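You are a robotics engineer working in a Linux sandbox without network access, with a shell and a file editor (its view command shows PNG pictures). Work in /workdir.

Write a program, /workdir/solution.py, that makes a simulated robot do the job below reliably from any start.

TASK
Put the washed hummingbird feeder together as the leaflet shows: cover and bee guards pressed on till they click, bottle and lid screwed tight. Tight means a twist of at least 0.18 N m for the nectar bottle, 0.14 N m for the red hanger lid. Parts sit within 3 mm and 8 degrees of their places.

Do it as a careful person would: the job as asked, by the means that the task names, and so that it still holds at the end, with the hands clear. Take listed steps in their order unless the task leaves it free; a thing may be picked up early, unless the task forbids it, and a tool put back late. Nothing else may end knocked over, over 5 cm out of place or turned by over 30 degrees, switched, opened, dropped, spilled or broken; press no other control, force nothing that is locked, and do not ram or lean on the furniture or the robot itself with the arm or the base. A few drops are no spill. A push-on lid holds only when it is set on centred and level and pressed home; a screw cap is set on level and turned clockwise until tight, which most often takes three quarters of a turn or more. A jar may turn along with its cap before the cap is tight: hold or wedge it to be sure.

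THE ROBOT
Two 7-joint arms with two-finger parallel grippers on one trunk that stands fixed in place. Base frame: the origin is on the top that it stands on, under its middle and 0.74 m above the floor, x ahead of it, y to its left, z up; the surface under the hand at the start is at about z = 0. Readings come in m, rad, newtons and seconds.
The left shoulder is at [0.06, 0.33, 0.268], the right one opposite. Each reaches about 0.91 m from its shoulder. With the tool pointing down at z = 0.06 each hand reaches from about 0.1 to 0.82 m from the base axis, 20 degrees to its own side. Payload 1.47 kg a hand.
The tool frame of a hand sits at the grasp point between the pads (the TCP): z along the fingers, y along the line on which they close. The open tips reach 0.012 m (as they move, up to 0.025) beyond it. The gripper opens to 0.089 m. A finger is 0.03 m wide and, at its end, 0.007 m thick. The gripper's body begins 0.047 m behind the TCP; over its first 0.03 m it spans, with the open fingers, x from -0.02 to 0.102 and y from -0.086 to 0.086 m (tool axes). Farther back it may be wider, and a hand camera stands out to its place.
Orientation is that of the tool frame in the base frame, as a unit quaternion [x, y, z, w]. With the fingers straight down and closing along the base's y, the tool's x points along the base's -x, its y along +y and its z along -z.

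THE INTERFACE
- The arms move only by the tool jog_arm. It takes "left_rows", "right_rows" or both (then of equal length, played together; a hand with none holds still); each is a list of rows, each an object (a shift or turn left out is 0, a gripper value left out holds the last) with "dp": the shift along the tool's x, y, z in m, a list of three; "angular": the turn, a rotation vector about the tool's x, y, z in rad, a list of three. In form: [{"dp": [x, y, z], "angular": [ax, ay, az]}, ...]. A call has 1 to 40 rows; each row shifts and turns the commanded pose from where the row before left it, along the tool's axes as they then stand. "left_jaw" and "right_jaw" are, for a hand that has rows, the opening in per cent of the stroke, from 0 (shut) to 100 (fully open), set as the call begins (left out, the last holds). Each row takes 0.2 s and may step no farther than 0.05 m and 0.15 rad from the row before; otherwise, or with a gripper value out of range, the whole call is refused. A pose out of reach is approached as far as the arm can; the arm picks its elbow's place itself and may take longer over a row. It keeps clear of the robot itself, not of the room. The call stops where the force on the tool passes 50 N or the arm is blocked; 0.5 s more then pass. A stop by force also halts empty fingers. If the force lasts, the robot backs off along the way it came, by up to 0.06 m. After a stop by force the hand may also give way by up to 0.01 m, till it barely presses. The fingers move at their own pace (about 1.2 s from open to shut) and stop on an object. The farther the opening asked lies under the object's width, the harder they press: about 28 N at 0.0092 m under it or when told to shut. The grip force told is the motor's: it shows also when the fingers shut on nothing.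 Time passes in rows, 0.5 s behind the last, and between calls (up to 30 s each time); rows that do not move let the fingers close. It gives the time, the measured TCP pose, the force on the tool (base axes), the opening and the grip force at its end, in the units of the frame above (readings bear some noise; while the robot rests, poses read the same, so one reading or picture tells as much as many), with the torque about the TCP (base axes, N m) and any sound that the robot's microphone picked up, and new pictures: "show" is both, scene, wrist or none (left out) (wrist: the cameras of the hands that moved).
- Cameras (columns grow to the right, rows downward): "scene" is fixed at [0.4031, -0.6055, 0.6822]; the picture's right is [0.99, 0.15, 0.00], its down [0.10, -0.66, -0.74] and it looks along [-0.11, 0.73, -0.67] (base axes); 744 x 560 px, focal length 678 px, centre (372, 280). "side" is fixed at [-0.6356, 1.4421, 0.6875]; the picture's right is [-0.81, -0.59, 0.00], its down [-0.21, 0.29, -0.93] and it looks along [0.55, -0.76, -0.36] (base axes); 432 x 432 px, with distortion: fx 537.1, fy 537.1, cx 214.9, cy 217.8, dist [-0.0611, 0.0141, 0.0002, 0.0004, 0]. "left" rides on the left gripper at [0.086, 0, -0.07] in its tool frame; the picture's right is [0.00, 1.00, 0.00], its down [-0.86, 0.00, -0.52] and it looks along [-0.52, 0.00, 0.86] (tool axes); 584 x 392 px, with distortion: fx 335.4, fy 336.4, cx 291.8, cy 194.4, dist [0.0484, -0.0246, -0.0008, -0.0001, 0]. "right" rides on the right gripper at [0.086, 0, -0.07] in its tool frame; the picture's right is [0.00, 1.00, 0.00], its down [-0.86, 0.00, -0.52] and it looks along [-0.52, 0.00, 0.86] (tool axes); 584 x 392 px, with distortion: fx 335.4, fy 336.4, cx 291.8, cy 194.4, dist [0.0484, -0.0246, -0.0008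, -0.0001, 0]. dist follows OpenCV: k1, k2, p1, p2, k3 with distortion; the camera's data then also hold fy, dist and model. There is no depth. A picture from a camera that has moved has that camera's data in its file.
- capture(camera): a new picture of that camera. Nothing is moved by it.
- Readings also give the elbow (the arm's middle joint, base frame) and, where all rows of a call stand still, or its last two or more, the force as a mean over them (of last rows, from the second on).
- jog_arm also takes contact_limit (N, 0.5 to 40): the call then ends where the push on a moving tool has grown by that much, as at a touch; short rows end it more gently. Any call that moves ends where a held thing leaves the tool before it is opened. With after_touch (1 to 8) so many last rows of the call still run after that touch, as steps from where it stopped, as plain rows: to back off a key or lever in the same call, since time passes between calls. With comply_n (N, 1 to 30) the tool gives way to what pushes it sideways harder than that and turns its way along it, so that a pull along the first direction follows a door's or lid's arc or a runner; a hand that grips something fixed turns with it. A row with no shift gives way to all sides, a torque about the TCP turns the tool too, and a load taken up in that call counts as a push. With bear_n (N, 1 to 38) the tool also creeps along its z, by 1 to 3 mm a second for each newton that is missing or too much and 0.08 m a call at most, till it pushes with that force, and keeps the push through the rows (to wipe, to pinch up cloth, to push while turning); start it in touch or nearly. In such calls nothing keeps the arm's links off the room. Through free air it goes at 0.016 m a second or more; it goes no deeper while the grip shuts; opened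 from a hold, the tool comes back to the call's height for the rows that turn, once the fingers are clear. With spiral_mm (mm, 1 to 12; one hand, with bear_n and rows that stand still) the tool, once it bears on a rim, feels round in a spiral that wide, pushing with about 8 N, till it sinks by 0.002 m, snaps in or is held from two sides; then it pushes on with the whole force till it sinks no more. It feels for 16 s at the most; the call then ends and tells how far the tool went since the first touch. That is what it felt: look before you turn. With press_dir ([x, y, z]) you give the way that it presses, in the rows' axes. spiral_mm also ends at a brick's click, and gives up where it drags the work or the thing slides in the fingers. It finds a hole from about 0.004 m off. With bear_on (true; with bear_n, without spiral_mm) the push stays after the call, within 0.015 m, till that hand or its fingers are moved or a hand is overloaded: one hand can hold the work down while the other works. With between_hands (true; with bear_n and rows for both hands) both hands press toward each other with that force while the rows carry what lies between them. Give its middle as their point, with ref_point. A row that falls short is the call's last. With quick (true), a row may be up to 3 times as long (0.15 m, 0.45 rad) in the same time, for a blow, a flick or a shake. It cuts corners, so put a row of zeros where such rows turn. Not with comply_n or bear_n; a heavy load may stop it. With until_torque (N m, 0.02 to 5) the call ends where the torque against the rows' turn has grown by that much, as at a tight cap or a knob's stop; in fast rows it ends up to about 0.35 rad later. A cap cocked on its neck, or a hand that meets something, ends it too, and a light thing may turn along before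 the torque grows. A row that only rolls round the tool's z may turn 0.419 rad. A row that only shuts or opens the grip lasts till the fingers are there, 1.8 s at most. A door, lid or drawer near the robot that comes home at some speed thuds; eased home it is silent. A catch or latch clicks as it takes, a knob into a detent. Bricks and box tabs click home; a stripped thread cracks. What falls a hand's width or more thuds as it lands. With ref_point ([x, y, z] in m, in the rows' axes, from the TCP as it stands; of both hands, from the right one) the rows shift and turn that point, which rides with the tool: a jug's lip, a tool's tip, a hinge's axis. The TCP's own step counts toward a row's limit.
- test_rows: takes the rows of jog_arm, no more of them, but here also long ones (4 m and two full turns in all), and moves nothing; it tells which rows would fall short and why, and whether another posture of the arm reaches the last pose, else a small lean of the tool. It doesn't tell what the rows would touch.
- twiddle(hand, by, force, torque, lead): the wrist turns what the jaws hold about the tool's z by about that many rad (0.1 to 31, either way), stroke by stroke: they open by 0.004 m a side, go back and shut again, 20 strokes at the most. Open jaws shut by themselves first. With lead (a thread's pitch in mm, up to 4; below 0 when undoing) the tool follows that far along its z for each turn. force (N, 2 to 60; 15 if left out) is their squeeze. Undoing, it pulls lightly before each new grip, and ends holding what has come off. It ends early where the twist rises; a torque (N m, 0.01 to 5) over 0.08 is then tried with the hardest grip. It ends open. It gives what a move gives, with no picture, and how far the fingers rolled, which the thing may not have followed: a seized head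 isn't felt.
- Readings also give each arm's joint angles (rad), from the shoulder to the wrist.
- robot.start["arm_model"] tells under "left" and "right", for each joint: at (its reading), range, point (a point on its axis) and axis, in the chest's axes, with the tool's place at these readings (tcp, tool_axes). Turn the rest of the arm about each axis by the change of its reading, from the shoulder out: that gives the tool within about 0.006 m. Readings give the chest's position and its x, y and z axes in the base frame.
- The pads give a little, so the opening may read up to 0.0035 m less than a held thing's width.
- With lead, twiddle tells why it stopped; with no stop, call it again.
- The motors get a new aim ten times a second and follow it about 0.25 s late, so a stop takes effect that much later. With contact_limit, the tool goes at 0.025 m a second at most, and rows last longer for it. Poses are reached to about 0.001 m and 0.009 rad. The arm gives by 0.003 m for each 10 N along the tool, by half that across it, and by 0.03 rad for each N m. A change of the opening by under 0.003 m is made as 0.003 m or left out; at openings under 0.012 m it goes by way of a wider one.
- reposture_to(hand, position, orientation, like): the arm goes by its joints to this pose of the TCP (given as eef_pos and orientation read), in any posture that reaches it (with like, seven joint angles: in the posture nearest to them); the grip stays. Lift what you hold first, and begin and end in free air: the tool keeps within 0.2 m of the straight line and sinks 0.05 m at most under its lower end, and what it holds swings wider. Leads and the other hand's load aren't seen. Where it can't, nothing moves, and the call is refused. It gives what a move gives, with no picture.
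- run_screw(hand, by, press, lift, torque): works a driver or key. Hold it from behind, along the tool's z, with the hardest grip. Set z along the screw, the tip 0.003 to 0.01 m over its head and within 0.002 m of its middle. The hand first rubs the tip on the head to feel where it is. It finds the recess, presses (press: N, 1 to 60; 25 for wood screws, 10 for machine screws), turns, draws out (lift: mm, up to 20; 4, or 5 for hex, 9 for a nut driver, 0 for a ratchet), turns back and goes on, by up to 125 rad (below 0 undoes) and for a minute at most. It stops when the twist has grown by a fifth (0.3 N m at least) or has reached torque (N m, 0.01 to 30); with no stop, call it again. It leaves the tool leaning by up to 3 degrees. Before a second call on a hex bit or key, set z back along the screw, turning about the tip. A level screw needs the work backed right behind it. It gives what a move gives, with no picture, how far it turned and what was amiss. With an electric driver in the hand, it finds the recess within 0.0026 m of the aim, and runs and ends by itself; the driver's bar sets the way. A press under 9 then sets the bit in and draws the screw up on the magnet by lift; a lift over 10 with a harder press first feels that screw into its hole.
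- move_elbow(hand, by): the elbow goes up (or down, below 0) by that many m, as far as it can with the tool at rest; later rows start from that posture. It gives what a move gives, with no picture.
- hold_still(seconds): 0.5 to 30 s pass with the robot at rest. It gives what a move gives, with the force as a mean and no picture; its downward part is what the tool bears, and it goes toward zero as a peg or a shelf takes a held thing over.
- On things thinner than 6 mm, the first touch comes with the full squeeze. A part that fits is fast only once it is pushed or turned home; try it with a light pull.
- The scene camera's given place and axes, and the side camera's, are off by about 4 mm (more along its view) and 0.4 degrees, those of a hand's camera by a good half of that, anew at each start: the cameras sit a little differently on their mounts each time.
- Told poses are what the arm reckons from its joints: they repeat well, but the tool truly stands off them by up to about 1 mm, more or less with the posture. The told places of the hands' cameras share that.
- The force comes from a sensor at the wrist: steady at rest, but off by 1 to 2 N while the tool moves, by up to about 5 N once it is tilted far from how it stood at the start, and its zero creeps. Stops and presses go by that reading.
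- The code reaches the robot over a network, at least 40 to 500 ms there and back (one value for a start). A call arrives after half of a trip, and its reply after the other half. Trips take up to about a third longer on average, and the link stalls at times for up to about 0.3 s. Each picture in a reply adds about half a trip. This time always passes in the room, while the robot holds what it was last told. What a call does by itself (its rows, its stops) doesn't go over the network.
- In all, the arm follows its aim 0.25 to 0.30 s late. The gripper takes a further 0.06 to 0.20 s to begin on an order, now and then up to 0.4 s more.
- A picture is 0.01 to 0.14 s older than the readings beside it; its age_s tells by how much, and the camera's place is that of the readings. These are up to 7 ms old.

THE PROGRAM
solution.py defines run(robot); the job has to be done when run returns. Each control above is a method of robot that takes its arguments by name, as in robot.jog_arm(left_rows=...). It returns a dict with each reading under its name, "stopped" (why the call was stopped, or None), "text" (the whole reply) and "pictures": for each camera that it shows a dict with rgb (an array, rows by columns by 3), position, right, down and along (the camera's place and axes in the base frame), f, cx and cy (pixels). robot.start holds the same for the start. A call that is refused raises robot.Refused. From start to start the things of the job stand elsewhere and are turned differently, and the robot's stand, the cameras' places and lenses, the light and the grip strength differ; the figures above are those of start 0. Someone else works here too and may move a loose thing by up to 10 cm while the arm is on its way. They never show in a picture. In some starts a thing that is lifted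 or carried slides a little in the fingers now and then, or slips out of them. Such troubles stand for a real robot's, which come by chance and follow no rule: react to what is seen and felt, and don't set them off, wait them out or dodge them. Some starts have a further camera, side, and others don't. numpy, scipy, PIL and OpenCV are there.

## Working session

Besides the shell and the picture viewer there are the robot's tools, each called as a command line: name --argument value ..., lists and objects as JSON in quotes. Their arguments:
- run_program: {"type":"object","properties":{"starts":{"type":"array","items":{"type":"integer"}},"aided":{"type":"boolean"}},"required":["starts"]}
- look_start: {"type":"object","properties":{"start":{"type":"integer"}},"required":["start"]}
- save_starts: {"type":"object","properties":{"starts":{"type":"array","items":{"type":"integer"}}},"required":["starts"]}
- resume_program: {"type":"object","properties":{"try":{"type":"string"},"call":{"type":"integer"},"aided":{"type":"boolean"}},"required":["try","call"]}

Start 0 reads:
time: 0.0
left_eef_pos: [0.3965, 0.2394, 0.3089]
left_orientation: [0.001, 1.0, -0.001, 0.001]
left_contact_force: [0.0, 0.0, 0.0]
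left_wrist_torque: [0.0, 0.0, 0.0]
left_finger_gap: 0.0888
left_grip_force: 0.1
left_joint angles: [1.323, -0.702, -0.773, 2.21, -0.469, 1.482, -2.417]
left_elbow: [0.0561, 0.494, 0.516]
right_eef_pos: [0.3886, -0.0496, 0.2958]
right_orientation: [0.0, 1.0, 0.0, 0.001]
right_contact_force: [0.0, 0.0, 0.0]
right_wrist_torque: [0.0, 0.0, 0.0]
right_finger_gap: 0.0888
right_grip_force: 0.1
right_joint angles: [0.632, -0.159, 0.07, 2.018, 0.01, 1.283, -2.443]
right_elbow: [0.0619, -0.3239, 0.566]
chest position: [0.0, -0.0001, 0.268]
chest axes: [[1.0, 0.0004, 0.0], [-0.0004, 1.0, 0.0], [0.0, 0.0, 1.0]]
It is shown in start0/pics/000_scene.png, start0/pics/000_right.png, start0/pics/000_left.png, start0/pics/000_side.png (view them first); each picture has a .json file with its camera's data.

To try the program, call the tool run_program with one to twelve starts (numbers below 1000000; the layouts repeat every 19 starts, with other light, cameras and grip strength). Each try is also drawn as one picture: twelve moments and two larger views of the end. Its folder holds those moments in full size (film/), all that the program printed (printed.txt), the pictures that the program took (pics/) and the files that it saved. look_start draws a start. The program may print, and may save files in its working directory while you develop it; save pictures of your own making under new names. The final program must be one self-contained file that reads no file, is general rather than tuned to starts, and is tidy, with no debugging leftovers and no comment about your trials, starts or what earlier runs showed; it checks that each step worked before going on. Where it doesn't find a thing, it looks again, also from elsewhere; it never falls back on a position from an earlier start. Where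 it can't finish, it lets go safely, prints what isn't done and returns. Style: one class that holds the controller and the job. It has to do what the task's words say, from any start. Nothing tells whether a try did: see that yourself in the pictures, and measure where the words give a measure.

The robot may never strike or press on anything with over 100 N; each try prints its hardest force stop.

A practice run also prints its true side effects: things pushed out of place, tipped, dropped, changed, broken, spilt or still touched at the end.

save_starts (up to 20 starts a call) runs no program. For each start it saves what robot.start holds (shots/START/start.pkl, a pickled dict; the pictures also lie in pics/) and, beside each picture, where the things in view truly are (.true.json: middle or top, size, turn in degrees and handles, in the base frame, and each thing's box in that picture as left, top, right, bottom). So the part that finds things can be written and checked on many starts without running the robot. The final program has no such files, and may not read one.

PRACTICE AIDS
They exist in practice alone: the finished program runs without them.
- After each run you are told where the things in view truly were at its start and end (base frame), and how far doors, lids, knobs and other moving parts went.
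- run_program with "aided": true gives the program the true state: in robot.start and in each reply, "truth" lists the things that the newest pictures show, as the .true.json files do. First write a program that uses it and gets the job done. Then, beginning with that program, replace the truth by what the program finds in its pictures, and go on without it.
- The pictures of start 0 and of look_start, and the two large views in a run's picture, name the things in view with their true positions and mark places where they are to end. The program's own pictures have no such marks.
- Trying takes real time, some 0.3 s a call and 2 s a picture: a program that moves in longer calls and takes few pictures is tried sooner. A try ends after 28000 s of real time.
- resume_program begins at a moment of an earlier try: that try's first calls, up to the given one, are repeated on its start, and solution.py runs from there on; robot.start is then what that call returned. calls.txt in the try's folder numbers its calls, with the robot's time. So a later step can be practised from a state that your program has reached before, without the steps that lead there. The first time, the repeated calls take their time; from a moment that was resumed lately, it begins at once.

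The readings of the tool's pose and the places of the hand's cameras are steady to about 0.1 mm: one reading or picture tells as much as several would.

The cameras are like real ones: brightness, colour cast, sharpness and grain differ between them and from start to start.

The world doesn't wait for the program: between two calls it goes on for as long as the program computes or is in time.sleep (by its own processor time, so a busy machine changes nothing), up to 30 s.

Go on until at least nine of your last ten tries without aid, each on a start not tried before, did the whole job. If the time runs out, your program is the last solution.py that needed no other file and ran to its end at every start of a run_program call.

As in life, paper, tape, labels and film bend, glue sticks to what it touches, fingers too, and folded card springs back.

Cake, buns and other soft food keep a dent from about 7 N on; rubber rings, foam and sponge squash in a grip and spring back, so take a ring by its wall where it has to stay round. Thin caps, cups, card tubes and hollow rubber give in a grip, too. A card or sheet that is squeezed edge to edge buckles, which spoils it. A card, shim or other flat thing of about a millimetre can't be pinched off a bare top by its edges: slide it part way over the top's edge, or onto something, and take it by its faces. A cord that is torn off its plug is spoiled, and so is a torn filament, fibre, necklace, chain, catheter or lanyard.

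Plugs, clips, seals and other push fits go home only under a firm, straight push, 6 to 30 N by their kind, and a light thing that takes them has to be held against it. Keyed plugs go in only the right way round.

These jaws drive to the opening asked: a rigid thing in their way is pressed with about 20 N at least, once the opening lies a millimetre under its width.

```bash
cd /workdir; ls -laR . | head -50; for f in start0/pics/*.json; do echo $f; cat $f; echo; done; nproc; free -g; python3 -V
```

```text
.:
total 16
drwxr-xr-x  4 agent agent 4096 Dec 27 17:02 .
drwxr-xr-x 22 root  root  4096 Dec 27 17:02 ..
drwxr-xr-x  2 agent agent 4096 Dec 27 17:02 pics
drwxr-xr-x  3 agent agent 4096 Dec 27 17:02 start0

./pics:
total 8
drwxr-xr-x 2 agent agent 4096 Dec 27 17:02 .
drwxr-xr-x 4 agent agent 4096 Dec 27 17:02 ..

./start0:
total 12
drwxr-xr-x 3 agent agent 4096 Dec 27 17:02 .
drwxr-xr-x 4 agent agent 4096 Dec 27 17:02 ..
drwxr-xr-x 2 agent agent 4096 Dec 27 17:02 pics

./start0/pics:
total 1468
drwxr-xr-x 2 agent agent   4096 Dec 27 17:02 .
drwxr-xr-x 3 agent agent   4096 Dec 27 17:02 ..
-rw-r--r-- 1 agent agent    273 Jan  1  1970 000_left.json
-rw-r--r-- 1 agent agent 304344 Jan  1  1970 000_left.png
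-rw-r--r-- 1 agent agent    277 Jan  1  1970 000_right.json
-rw-r--r-- 1 agent agent 318011 Jan  1  1970 000_right.png
-rw-r--r-- 1 agent agent    197 Jan  1  1970 000_scene.json
-rw-r--r-- 1 agent agent 575215 Jan  1  1970 000_scene.png
-rw-r--r-- 1 agent agent    277 Jan  1  1970 000_side.json
-rw-r--r-- 1 agent agent 271138 Jan  1  1970 000_side.png
start0/pics/000_left.json
{"position": [0.311, 0.2391, 0.3791], "right": [0.0005, 1.0, -0.0027], "down": [0.8552, 0.001, 0.5184], "along": [0.5184, -0.0026, -0.8552], "f": 335.4, "cx": 291.8, "cy": 194.4, "fy": 336.4, "dist": [0.0484, -0.0246, -0.0008, -0.0001, 0], "model": "radial", "age_s": 0.05}
start0/pics/000_right.json
{"position": [0.3041, -0.0489, 0.3661], "right": [-0.0012, 1.0, -0.0012], "down": [0.8557, 0.0016, 0.5175], "along": [0.5175, -0.0004, -0.8557], "f": 335.4, "cx": 291.8, "cy": 194.4, "fy": 336.4, "dist": [0.0484, -0.0246, -0.0008, -0.0001, 0], "model": "radial", "age_s": 0.03}
start0/pics/000_scene.json
{"position": [0.4031, -0.6055, 0.6822], "right": [0.9892, 0.1468, 0.0], "down": [0.0984, -0.6631, -0.7421], "along": [-0.1089, 0.734, -0.6703], "f": 677.5, "cx": 372.0, "cy": 280.0, "age_s": 0.036}
start0/pics/000_side.json
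{"position": [-0.6356, 1.4421, 0.6875], "right": [-0.8096, -0.587, 0.0], "down": [-0.2102, 0.2899, -0.9337], "along": [0.5481, -0.7559, -0.3581], "f": 537.1, "cx": 214.9, "cy": 217.8, "fy": 537.1, "dist": [-0.0611, 0.0141, 0.0002, 0.0004, 0], "model": "radial", "age_s": 0.049}
2
               total        used        free      shared  buff/cache   available
Mem:               3           0           3           0           0           3
Swap:              0           0           0
Python 3.13.15
```

View /workdir/start0/pics/000_scene.png

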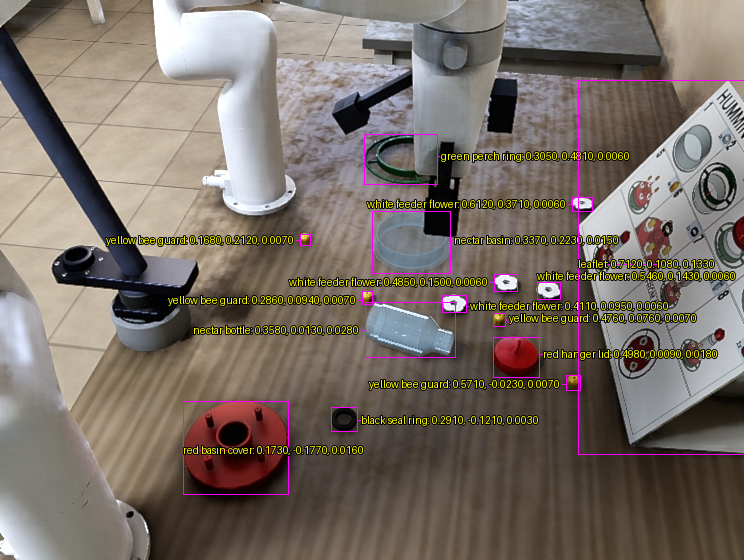

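View /workdir/start0/pics/000_right.png

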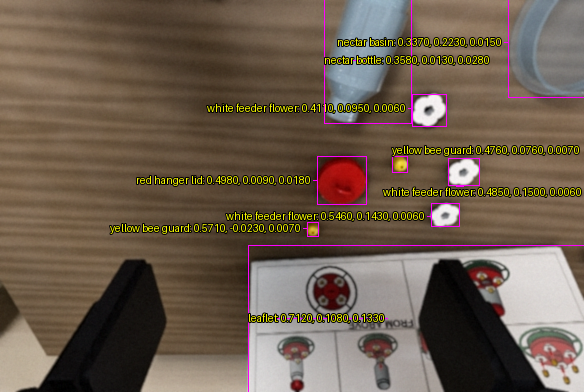

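View /workdir/start0/pics/000_left.png

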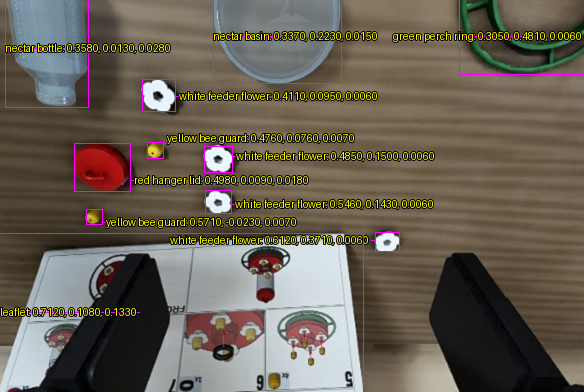

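View /workdir/start0/pics/000_side.png

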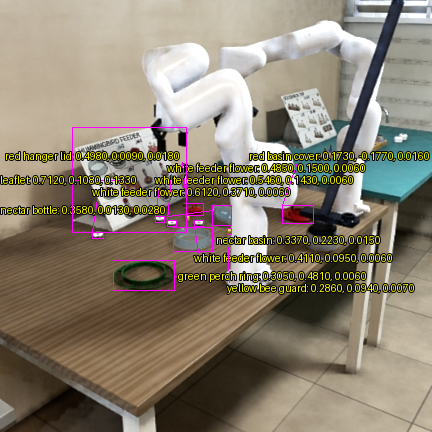

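save_starts --starts '[0,1,2,3,4,5,6,7,8,9,10,11,12,13,14,15,16,17,18]'

```text
shots/0: start.pkl, pics/000_scene.true.json, pics/000_right.true.json, pics/000_left.true.json, pics/000_side.true.json
shots/1: start.pkl, pics/000_scene.true.json, pics/000_right.true.json, pics/000_left.true.json, pics/000_side.true.json
shots/2: start.pkl, pics/000_scene.true.json, pics/000_right.true.json, pics/000_left.true.json, pics/000_side.true.json
shots/3: start.pkl, pics/000_scene.true.json, pics/000_right.true.json, pics/000_left.true.json, pics/000_side.true.json
shots/4: start.pkl, pics/000_scene.true.json, pics/000_right.true.json, pics/000_left.true.json, pics/000_side.true.json
shots/5: start.pkl, pics/000_scene.true.json, pics/000_right.true.json, pics/000_left.true.json, pics/000_side.true.json
shots/6: start.pkl, pics/000_scene.true.json, pics/000_right.true.json, pics/000_left.true.json, pics/000_side.true.json
shots/7: start.pkl, pics/000_scene.true.json, pics/000_right.true.json, pics/000_left.true.json, pics/000_side.true.json
shots/8: start.pkl, pics/000_scene.true.json, pics/000_right.true.json, pics/000_left.true.json, pics/000_side.true.json
shots/9: start.pkl, pics/000_scene.true.json, pics/000_right.true.json, pics/000_left.true.json, pics/000_side.true.json
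shots/10: start.pkl, pics/000_scene.true.json, pics/000_right.true.json, pics/000_left.true.json, pics/000_side.true.json
shots/11: start.pkl, pics/000_scene.true.json, pics/000_right.true.json, pics/000_left.true.json, pics/000_side.true.json
shots/12: start.pkl, pics/000_scene.true.json, pics/000_right.true.json, pics/000_left.true.json, pics/000_side.true.json
shots/13: start.pkl, pics/000_scene.true.json, pics/000_right.true.json, pics/000_left.true.json, pics/000_side.true.json
shots/14: start.pkl, pics/000_scene.true.json, pics/000_right.true.json, pics/000_left.true.json, pics/000_side.true.json
shots/15: start.pkl, pics/000_scene.true.json, pics/000_right.true.json, pics/000_left.true.json, pics/000_side.true.json
shots/16: start.pkl, pics/000_scene.true.json, pics/000_right.true.json, pics/000_left.true.json, pics/000_side.true.json
shots/17: start.pkl, pics/000_scene.true.json, pics/000_right.true.json, pics/000_left.true.json, pics/000_side.true.json
shots/18: start.pkl, pics/000_scene.true.json, pics/000_right.true.json, pics/000_left.true.json, pics/000_side.true.json
```

```bash
cd /workdir; ls -R shots/0; cat shots/0/pics/000_scene.true.json; echo; python3 -c "
import pickle
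d=pickle.load(open('shots/0/start.pkl','rb'))
for k,v in d.items():
    if k=='pictures':
        for c,p in v.items(): print(c,{a:(b if a!='rgb' else b.shape) for a,b in p.items()})
    else: print(k,repr(v))
"; pip list 2>/dev/null
```

```text
shots/0:
pics
start.pkl

shots/0/pics:
000_left.json
000_left.png
000_left.true.json
000_right.json
000_right.png
000_right.true.json
000_scene.json
000_scene.png
000_scene.true.json
000_side.json
000_side.png
000_side.true.json
{"time_s": 0.0, "things": [{"name": "nectar basin", "centre": [0.337, 0.223, 0.015], "size": [0.124, 0.124, 0.03], "yaw": -179.0, "tilt": 0, "foot_top_z": [0.0, 0.03], "box": [372, 211, 450, 273]}, {"name": "green perch ring", "centre": [0.305, 0.481, 0.006], "size": [0.171, 0.171, 0.015], "yaw": 153.0, "tilt": 0, "foot_top_z": [-0.001, 0.014], "box": [364, 134, 437, 184]}, {"name": "white feeder flower", "centre": [0.612, 0.371, 0.006], "size": [0.032, 0.03, 0.011], "yaw": -92.0, "tilt": 0, "foot_top_z": [0.0, 0.011], "box": [572, 197, 592, 211]}, {"name": "white feeder flower", "centre": [0.546, 0.143, 0.006], "size": [0.032, 0.03, 0.011], "yaw": 68.0, "tilt": 0, "foot_top_z": [0.0, 0.011], "box": [537, 282, 560, 299]}, {"name": "white feeder flower", "centre": [0.411, 0.095, 0.006], "size": [0.032, 0.03, 0.011], "yaw": -109.0, "tilt": 0, "foot_top_z": [0.0, 0.011], "box": [442, 295, 466, 312]}, {"name": "white feeder flower", "centre": [0.485, 0.15, 0.006], "size": [0.032, 0.03, 0.011], "yaw": -168.0, "tilt": 0, "foot_top_z": [0.0, 0.011], "box": [494, 274, 517, 291]}, {"name": "black seal ring", "centre": [0.291, -0.121, 0.003], "size": [0.031, 0.031, 0.006], "yaw": -90.0, "tilt": 0, "foot_top_z": [0.0, 0.006], "box": [331, 407, 357, 431]}, {"name": "red basin cover", "centre": [0.173, -0.177, 0.016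], "size": [0.121, 0.121, 0.031], "yaw": 18.0, "tilt": 0, "foot_top_z": [0.0, 0.031], "box": [183, 401, 288, 494]}, {"name": "yellow bee guard", "centre": [0.571, -0.023, 0.007], "size": [0.015, 0.015, 0.014], "yaw": 49.0, "tilt": 0, "foot_top_z": [0.0, 0.015], "box": [566, 375, 580, 390]}, {"name": "yellow bee guard", "centre": [0.476, 0.076, 0.007], "size": [0.015, 0.015, 0.014], "yaw": 107.0, "tilt": 0, "foot_top_z": [0.0, 0.015], "box": [493, 313, 505, 326]}, {"name": "yellow bee guard", "centre": [0.168, 0.212, 0.007], "size": [0.015, 0.015, 0.014], "yaw": 10.0, "tilt": 0, "foot_top_z": [0.0, 0.015], "box": [300, 234, 310, 245]}, {"name": "yellow bee guard", "centre": [0.286, 0.094, 0.007], "size": [0.015, 0.015, 0.014], "yaw": -125.0, "tilt": 0, "foot_top_z": [0.0, 0.015], "box": [362, 291, 372, 304]}, {"name": "nectar bottle", "centre": [0.358, 0.013, 0.028], "size": [0.056, 0.056, 0.112], "yaw": 18.0, "tilt": 90, "foot_top_z": [0.0, 0.056], "box": [365, 302, 455, 357]}, {"name": "red hanger lid", "centre": [0.498, 0.009, 0.018], "size": [0.059, 0.059, 0.037], "yaw": -105.0, "tilt": 0, "foot_top_z": [0.0, 0.037], "box": [493, 337, 539, 377]}, {"name": "leaflet", "centre": [0.712, 0.108, 0.133], "size": [0.42, 0.193, 0.265], "yaw": -86.0, "tilt": 0, "foot_top_z": [0.0, 0.265], "box": [578, 80, 744, 454]}]}
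stopped None
text 'time: 0.0\nleft_eef_pos: [0.3965, 0.2394, 0.3089]\nleft_orientation: [0.001, 1.0, -0.001, 0.001]\nleft_contact_force: [0.0, 0.0, 0.0]\nleft_wrist_torque: [0.0, 0.0, 0.0]\nleft_finger_gap: 0.0888\nleft_grip_force: 0.1\nleft_joint angles: [1.323, -0.702, -0.773, 2.21, -0.469, 1.482, -2.417]\nleft_elbow: [0.0561, 0.494, 0.516]\nright_eef_pos: [0.3886, -0.0496, 0.2958]\nright_orientation: [0.0, 1.0, 0.0, 0.001]\nright_contact_force: [0.0, 0.0, 0.0]\nright_wrist_torque: [0.0, 0.0, 0.0]\nright_finger_gap: 0.0888\nright_grip_force: 0.1\nright_joint angles: [0.632, -0.159, 0.07, 2.018, 0.01, 1.283, -2.443]\nright_elbow: [0.0619, -0.3239, 0.566]\nchest position: [0.0, -0.0001, 0.268]\nchest axes: [[1.0, 0.0004, 0.0], [-0.0004, 1.0, 0.0], [0.0, 0.0, 1.0]]'
time 0.0
left_eef_pos [0.3965, 0.2394, 0.3089]
left_orientation [0.001, 1.0, -0.001, 0.001]
left_contact_force [0.0, 0.0, 0.0]
left_wrist_torque [0.0, 0.0, 0.0]
left_finger_gap 0.0888
left_grip_force 0.1
left_joint angles [1.323, -0.702, -0.773, 2.21, -0.469, 1.482, -2.417]
left_elbow [0.0561, 0.494, 0.516]
right_eef_pos [0.3886, -0.0496, 0.2958]
right_orientation [0.0, 1.0, 0.0, 0.001]
right_contact_force [0.0, 0.0, 0.0]
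right_wrist_torque [0.0, 0.0, 0.0]
right_finger_gap 0.0888
right_grip_force 0.1
right_joint angles [0.632, -0.159, 0.07, 2.018, 0.01, 1.283, -2.443]
right_elbow [0.0619, -0.3239, 0.566]
chest position [0.0, -0.0001, 0.268]
chest axes [[1.0, 0.0004, 0.0], [-0.0004, 1.0, 0.0], [0.0, 0.0, 1.0]]
scene {'position': array([ 0.4031, -0.6055,  0.6822]), 'right': array([0.9892, 0.1468, 0.    ]), 'down': array([ 0.0984, -0.6631, -0.7421]), 'along': array([-0.1089,  0.734 , -0.6703]), 'f': 677.5, 'cx': 372.0, 'cy': 280.0, 'age_s': 0.036, 'rgb': (560, 744, 3)}
right {'position': array([ 0.3041, -0.0489,  0.3661]), 'right': array([-0.0012,  1.    , -0.0012]), 'down': array([0.8557, 0.0016, 0.5175]), 'along': array([ 5.175e-01, -4.000e-04, -8.557e-01]), 'f': 335.4, 'cx': 291.8, 'cy': 194.4, 'fy': 336.4, 'dist': array([ 0.0484, -0.0246, -0.0008, -0.0001,  0.    ]), 'model': 'radial', 'age_s': 0.03, 'rgb': (392, 584, 3)}
left {'position': array([0.311 , 0.2391, 0.3791]), 'right': array([ 5.0e-04,  1.0e+00, -2.7e-03]), 'down': array([0.8552, 0.001 , 0.5184]), 'along': array([ 0.5184, -0.0026, -0.8552]), 'f': 335.4, 'cx': 291.8, 'cy': 194.4, 'fy': 336.4, 'dist': array([ 0.0484, -0.0246, -0.0008, -0.0001,  0.    ]), 'model': 'radial', 'age_s': 0.05, 'rgb': (392, 584, 3)}
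side {'position': array([-0.6356,  1.4421,  0.6875]), 'right': array([-0.8096, -0.587 ,  0.    ]), 'down': array([-0.2102,  0.2899, -0.9337]), 'along': array([ 0.5481, -0.7559, -0.3581]), 'f': 537.1, 'cx': 214.9, 'cy': 217.8, 'fy': 537.1, 'dist': array([-0.0611,  0.0141,  0.0002,  0.0004,  0.    ]), 'model': 'radial', 'age_s': 0.049, 'rgb': (432, 432, 3)}
arm_model {'left': {'at': [1.32331, -0.70075, -0.77336, 2.21046, -0.4688, 1.48178, -2.41728], 'range': [[-3.05433, 3.05433], [-2.02458, 2.05949], [-3.05433, 3.05433], [-0.05236, 3.15905], [-3.05433, 3.05433], [-1.65806, 3.10669], [-3.05433, 3.05433]], 'point': [[0.06, 0.33, 0.0], [0.06, 0.33, 0.0], [0.0137, 0.5132, 0.224], [0.0563, 0.4943, 0.2482], [0.3393, 0.2901, 0.2876], [0.3393, 0.2901, 0.2876], [0.3963, 0.2395, 0.1908]], 'axis': [[0.0, 0.0, -1.0], [0.9695, 0.245, 0.0], [0.158, -0.6252, -0.7643], [0.5629, 0.693, -0.4505], [-0.7452, 0.6612, 0.086], [0.6637, 0.748, -0.0003], [-0.0019, 0.0021, 1.0]], 'slides': [False, False, False, False, False, False, False], 'tcp': [0.3966, 0.2392, 0.041], 'tool_axes': [[-1.0, 0.0013, -0.0019], [0.0013, 1.0, -0.0021], [0.0019, -0.0021, -1.0]]}, 'right': {'at': [0.63198, -0.15935, 0.06929, 2.01795, 0.01047, 1.28212, -2.44433], 'range': [[-3.05433, 3.05433], [-2.02458, 2.05949], [-3.05433, 3.05433], [-0.05236, 3.15905], [-3.05433, 3.05433], [-1.65806, 3.10669], [-3.05433, 3.05433]], 'point': [[0.06, -0.33, 0.0], [0.06, -0.33, 0.0], [0.0225, -0.3575, 0.2893], [0.0621, -0.324, 0.2976], [0.3301, -0.0984, 0.2746], [0.3301, -0.0984, 0.2746], [0.3885, -0.0496, 0.1776]], 'axis': [[0.0, 0.0, 1.0], [-0.5908, 0.8068, 0.0], [-0.1281, -0.0938, 0.9873], [-0.6445, 0.7646, -0.011], [0.7351, 0.6155, -0.2842], [-0.6422, 0.7665, -0.0009], [0.001, -0.0004, -1.0]], 'slides': [False, False, False, False, False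, False, False], 'tcp': [0.3886, -0.0496, 0.0278], 'tool_axes': [[-1.0, -0.0001, -0.001], [-0.0001, 1.0, -0.0004], [0.001, -0.0004, -1.0]]}}
```

```bash
cd /workdir; cat > truth.py <<'E'
import json,glob
def things(s):
    T=[]
    for f in sorted(glob.glob(f'/workdir/shots/{s}/pics/*.true.json')):
        for t in json.load(open(f))['things']:
            if not any(u['name']==t['name'] and u['centre']==t['centre'] for u in T):
                t['cams']=[]; T.append(t)
            for u in T:
                if u['name']==t['name'] and u['centre']==t['centre']: u['cams'].append(f.split('_')[-1][:2])
    return T
if __name__=='__main__':
  for s in range(19):
    print('start',s)
    for t in sorted(things(s),key=lambda t:t['name']):
        if 'flower' in t['name'] or 'guard' in t['name']:
            print('   ',t['name'][:1],t['centre'],t['tilt'],''.join(c[0] for c in t['cams']),end=';')
        else: print('\n   ',t['name'],t['centre'],t['size'],t['yaw'],t['tilt'],''.join(c[0] for c in t['cams']),end='')
    print()
E
python3 truth.py | head -80; python3 -c "
import numpy,scipy,cv2,PIL;print(numpy.__version__,scipy.__version__,cv2.__version__,PIL.__version__)"; python3 -c "import matplotlib"; python3 -c "import mujoco"; python3 -c "import sklearn"; python3 -c "import torch"; which gcc g++
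```

```text
start 0

    black seal ring [0.291, -0.121, 0.003] [0.031, 0.031, 0.006] -90.0 0 lrss
    green perch ring [0.305, 0.481, 0.006] [0.171, 0.171, 0.015] 153.0 0 lrss
    leaflet [0.712, 0.108, 0.133] [0.42, 0.193, 0.265] -86.0 0 lrss
    nectar basin [0.337, 0.223, 0.015] [0.124, 0.124, 0.03] -179.0 0 lrss
    nectar bottle [0.358, 0.013, 0.028] [0.056, 0.056, 0.112] 18.0 90 lrss
    red basin cover [0.173, -0.177, 0.016] [0.121, 0.121, 0.031] 18.0 0 lrss
    red hanger lid [0.498, 0.009, 0.018] [0.059, 0.059, 0.037] -105.0 0 lrss    w [0.612, 0.371, 0.006] 0 lrss;    w [0.546, 0.143, 0.006] 0 lrss;    w [0.411, 0.095, 0.006] 0 lrss;    w [0.485, 0.15, 0.006] 0 lrss;    y [0.571, -0.023, 0.007] 0 lrss;    y [0.476, 0.076, 0.007] 0 lrss;    y [0.168, 0.212, 0.007] 0 lrss;    y [0.286, 0.094, 0.007] 0 lrss;
start 1

    black seal ring [0.231, -0.106, 0.003] [0.031, 0.031, 0.006] -75.0 0 lrss
    green perch ring [0.282, 0.503, 0.006] [0.171, 0.171, 0.015] 170.0 0 lrss
    leaflet [0.693, 0.252, 0.133] [0.42, 0.193, 0.265] -95.0 0 lrss
    nectar basin [0.381, 0.204, 0.015] [0.124, 0.124, 0.03] 1.0 0 lrss
    nectar bottle [0.415, -0.181, 0.028] [0.056, 0.056, 0.112] -68.0 90 lrss
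    red basin cover [0.204, 0.094, 0.016] [0.121, 0.121, 0.031] 56.0 0 lrss
    red hanger lid [0.257, -0.219, 0.018] [0.059, 0.059, 0.037] -115.0 0 lrss    w [0.428, 0.444, 0.006] 0 lrss;    w [0.475, 0.329, 0.006] 0 lrss;    w [0.414, 0.046, 0.006] 0 lrss;    w [0.531, 0.203, 0.006] 0 lrss;    y [0.538, 0.366, 0.007] 0 lrss;    y [0.472, 0.283, 0.007] 0 lrss;    y [0.528, 0.01, 0.007] 0 lrss;    y [0.291, 0.245, 0.007] 0 lrss;
start 2

    black seal ring [0.278, 0.026, 0.003] [0.031, 0.031, 0.006] 8.0 0 lrss
    green perch ring [0.195, 0.51, 0.006] [0.171, 0.171, 0.015] 58.0 0 lrss
    leaflet [0.698, 0.3, 0.133] [0.42, 0.193, 0.265] -90.0 0 lrss
    nectar basin [0.421, 0.306, 0.015] [0.124, 0.124, 0.03] -14.0 0 lrss
    nectar bottle [0.294, -0.184, 0.028] [0.056, 0.056, 0.112] 101.0 90 lrss
    red basin cover [0.394, 0.009, 0.016] [0.121, 0.121, 0.031] 88.0 0 lrss
    red hanger lid [0.184, -0.131, 0.018] [0.059, 0.059, 0.037] -136.0 0 lrss    w [0.371, 0.546, 0.006] 0 lrss;    w [0.426, 0.499, 0.006] 0 lrss;    w [0.449, 0.437, 0.006] 0 lrss;    w [0.209, 0.126, 0.006] 0 lrss;    y [0.242, 0.204, 0.007] 0 lrss;    y [0.422, 0.183, 0.007] 0 lrss;    y [0.286, 0.151, 0.007] 0 lrss;    y [0.506, 0.158, 0.007] 0 lrss;
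start 3

    black seal ring [0.181, -0.021, 0.003] [0.031, 0.031, 0.006] 117.0 0 lrss
    green perch ring [0.27, 0.513, 0.006] [0.171, 0.171, 0.015] 36.0 0 lrss
    leaflet [0.723, 0.318, 0.133] [0.42, 0.193, 0.265] -88.0 0 lrss
    nectar basin [0.431, 0.287, 0.015] [0.124, 0.124, 0.03] 86.0 0 lrss
    nectar bottle [0.522, 0.018, 0.028] [0.056, 0.056, 0.112] -108.0 90 lrss
    red basin cover [0.34, 0.058, 0.016] [0.121, 0.121, 0.031] -169.0 0 lrss
    red hanger lid [0.358, -0.137, 0.018] [0.059, 0.059, 0.037] -118.0 0 lrss    w [0.519, 0.517, 0.006] 0 lrss;    w [0.48, 0.172, 0.006] 0 lrss;    w [0.451, 0.582, 0.006] 0 lrss;    w [0.319, 0.258, 0.006] 0 lrss;    y [0.573, 0.359, 0.007] 0 lrss;    y [0.418, 0.428, 0.007] 0 lrss;    y [0.229, 0.174, 0.007] 0 lrss;    y [0.187, -0.165, 0.007] 0 lrss;
start 4

    black seal ring [0.691, 0.12, 0.003] [0.031, 0.031, 0.006] 23.0 0 lrss
    green perch ring [0.314, -0.174, 0.006] [0.171, 0.171, 0.015] -141.0 0 lrss
    leaflet [0.508, 0.378, 0.133] [0.42, 0.193, 0.265] -2.0 0 lrss
    nectar basin [0.596, -0.001, 0.015] [0.124, 0.124, 0.03] 108.0 0 lrss
    nectar bottle [0.787, -0.275, 0.028] [0.056, 0.056, 0.112] 31.0 90 lrss
    red basin cover [0.82, -0.113, 0.016] [0.121, 0.121, 0.031] 114.0 0 lrss
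    red hanger lid [0.861, 0.08, 0.018] [0.059, 0.059, 0.037] -97.0 0 lrss    w [0.545, 0.134, 0.006] 0 lrss;    w [0.405, 0.099, 0.006] 0 lrss;    w [0.161, 0.039, 0.006] 0 lrss;    w [0.45, 0.016, 0.006] 0 lrss;    y [0.72, 0.061, 0.007] 0 lrss;    y [0.701, 0.196, 0.007] 0 lrss;    y [0.507, 0.229, 0.007] 0 lrss;    y [0.488, 0.188, 0.007] 0 lrss;
start 5

    black seal ring [0.235, -0.192, 0.003] [0.031, 0.031, 0.006] 6.0 0 lrss
    green perch ring [0.291, 0.26, 0.006] [0.171, 0.171, 0.015] -78.0 0 lrss
    leaflet [0.712, 0.108, 0.133] [0.42, 0.193, 0.265] -92.0 0 lrss
    nectar basin [0.344, 0.062, 0.015] [0.124, 0.124, 0.03] 15.0 0 lrss
    nectar bottle [0.064, -0.145, 0.028] [0.056, 0.056, 0.112] 75.0 90 lrss
    red basin cover [0.376, -0.101, 0.016] [0.121, 0.121, 0.031] -89.0 0 lrss
    red hanger lid [0.443, -0.229, 0.018] [0.059, 0.059, 0.037] -32.0 0 lrss    w [0.435, 0.485, 0.006] 0 lrss;    w [0.476, -0.05, 0.006] 0 lrss;    w [0.565, 0.153, 0.006] 0 lrss;    w [0.562, -0.126, 0.006] 0 lrss;    y [0.377, -0.235, 0.007] 0 lrss;    y [0.492, 0.207, 0.007] 0 lrss;    y [0.273, -0.332, 0.007] 0 lrss;    y [0.465, -0.001, 0.007] 0 lrss;
start 6

    black seal ring [0.812, -0.108, 0.003] [0.031, 0.031, 0.006] -50.0 0 lrss
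    green perch ring [0.187, -0.122, 0.006] [0.171, 0.171, 0.015] -85.0 0 lrss
    leaflet [0.505, 0.374, 0.133] [0.42, 0.193, 0.265] 0.0 0 lrss
    nectar basin [0.451, -0.034, 0.015] [0.124, 0.124, 0.03] -156.0 0 lrss
    nectar bottle [0.621, -0.066, 0.028] [0.056, 0.056, 0.112] -10.0 90 lrss
    red basin cover [0.705, 0.154, 0.016] [0.121, 0.121, 0.031] 125.0 0 lrss
    red hanger lid [0.611, -0.245, 0.018] [0.059, 0.059, 0.037] 167.0 0 lrss    w [0.207, 0.168, 0.006] 0 lrss;    w [0.321, 0.092, 0.006] 0 lrss;    w [0.231, 0.04, 0.006] 0 lrss;    w [0.434, 0.22, 0.006] 0 lrss;    y [0.486, 0.161, 0.007] 0 lrss;    y [0.436, 0.123, 0.007] 0 lrss;    y [0.862, -0.001, 0.007] 0 lrss;    y [0.732, 0.026, 0.007] 0 lrss;
start 7

    black seal ring [0.325, -0.542, 0.003] [0.031, 0.031, 0.006] 83.0 0 lrss
    green perch ring [0.22, 0.143, 0.006] [0.171, 0.171, 0.015] -158.0 0 lrss
    leaflet [0.721, -0.12, 0.133] [0.42, 0.193, 0.265] -86.0 0 lrss
    nectar basin [0.295, -0.093, 0.015] [0.124, 0.124, 0.03] 129.0 0 lrss
    nectar bottle [0.444, -0.043, 0.028] [0.056, 0.056, 0.112] -78.0 90 lrss
    red basin cover [0.469, -0.253, 0.016] [0.121, 0.121, 0.031] -81.0 0 lrss
    red hanger lid [0.314, -0.4, 0.018] [0.059, 0.059, 0.037] 116.0 0 lrss    w [0.509, 0.096, 0.006] 0 lrss;    w [0.434, 0.151, 0.006] 0 lrss;    w [0.55, -0.008, 0.006] 0 lrss;    w [0.226, -0.221, 0.006] 0 lrss;    y [0.544, -0.359, 0.007] 0 lrss;    y [0.316, -0.214, 0.007] 0 lrss;    y [0.57, -0.133, 0.007] 0 lrss;    y [0.495, -0.506, 0.007] 0 lrss;
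start 8

    black seal ring [0.297, -0.094, 0.003] [0.031, 0.031, 0.006] 36.0 0 lrss
    green perch ring [0.199, 0.485, 0.006] [0.171, 0.171, 0.015] -100.0 0 lrss
    leaflet [0.692, 0.203, 0.133] [0.42, 0.193, 0.265] -92.0 0 lrss
    nectar basin [0.36, 0.25, 0.015] [0.124, 0.124, 0.03] -90.0 0 lrss
    nectar bottle [0.404, -0.112, 0.028] [0.056, 0.056, 0.112] 168.0 90 lrss
    red basin cover [0.316, 0.09, 0.016] [0.121, 0.121, 0.031] -119.0 0 lrss
2.3.5 1.16.1 4.12.0 12.3.0Traceback (most recent call last):
  File "<string>", line 1, in <module>
    import matplotlib
ModuleNotFoundError: No module named 'matplotlib'
Traceback (most recent call last):
  File "<string>", line 1, in <module>
    import sklearn
ModuleNotFoundError: No module named 'sklearn'
Traceback (most recent call last):
  File "<string>", line 1, in <module>
    import torch
ModuleNotFoundError: No module named 'torch'
which: no gcc in (/usr/local/sbin:/usr/local/bin:/usr/sbin:/usr/bin:/sbin:/bin)
which: no g++ in (/usr/local/sbin:/usr/local/bin:/usr/sbin:/usr/bin:/sbin:/bin)
```

```bash
cd /workdir; python3 -c "
import cv2,numpy as np
for k,r in enumerate([range(0,6),range(6,12),range(12,18)]):
    ims=[cv2.imread(f'shots/{s}/pics/000_scene.png') for s in r]
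    cv2.imwrite(f'pics/m{k}.png',np.vstack([np.hstack(ims[:3]),np.hstack(ims[3:])]))
"
```

```text
(no output)
```

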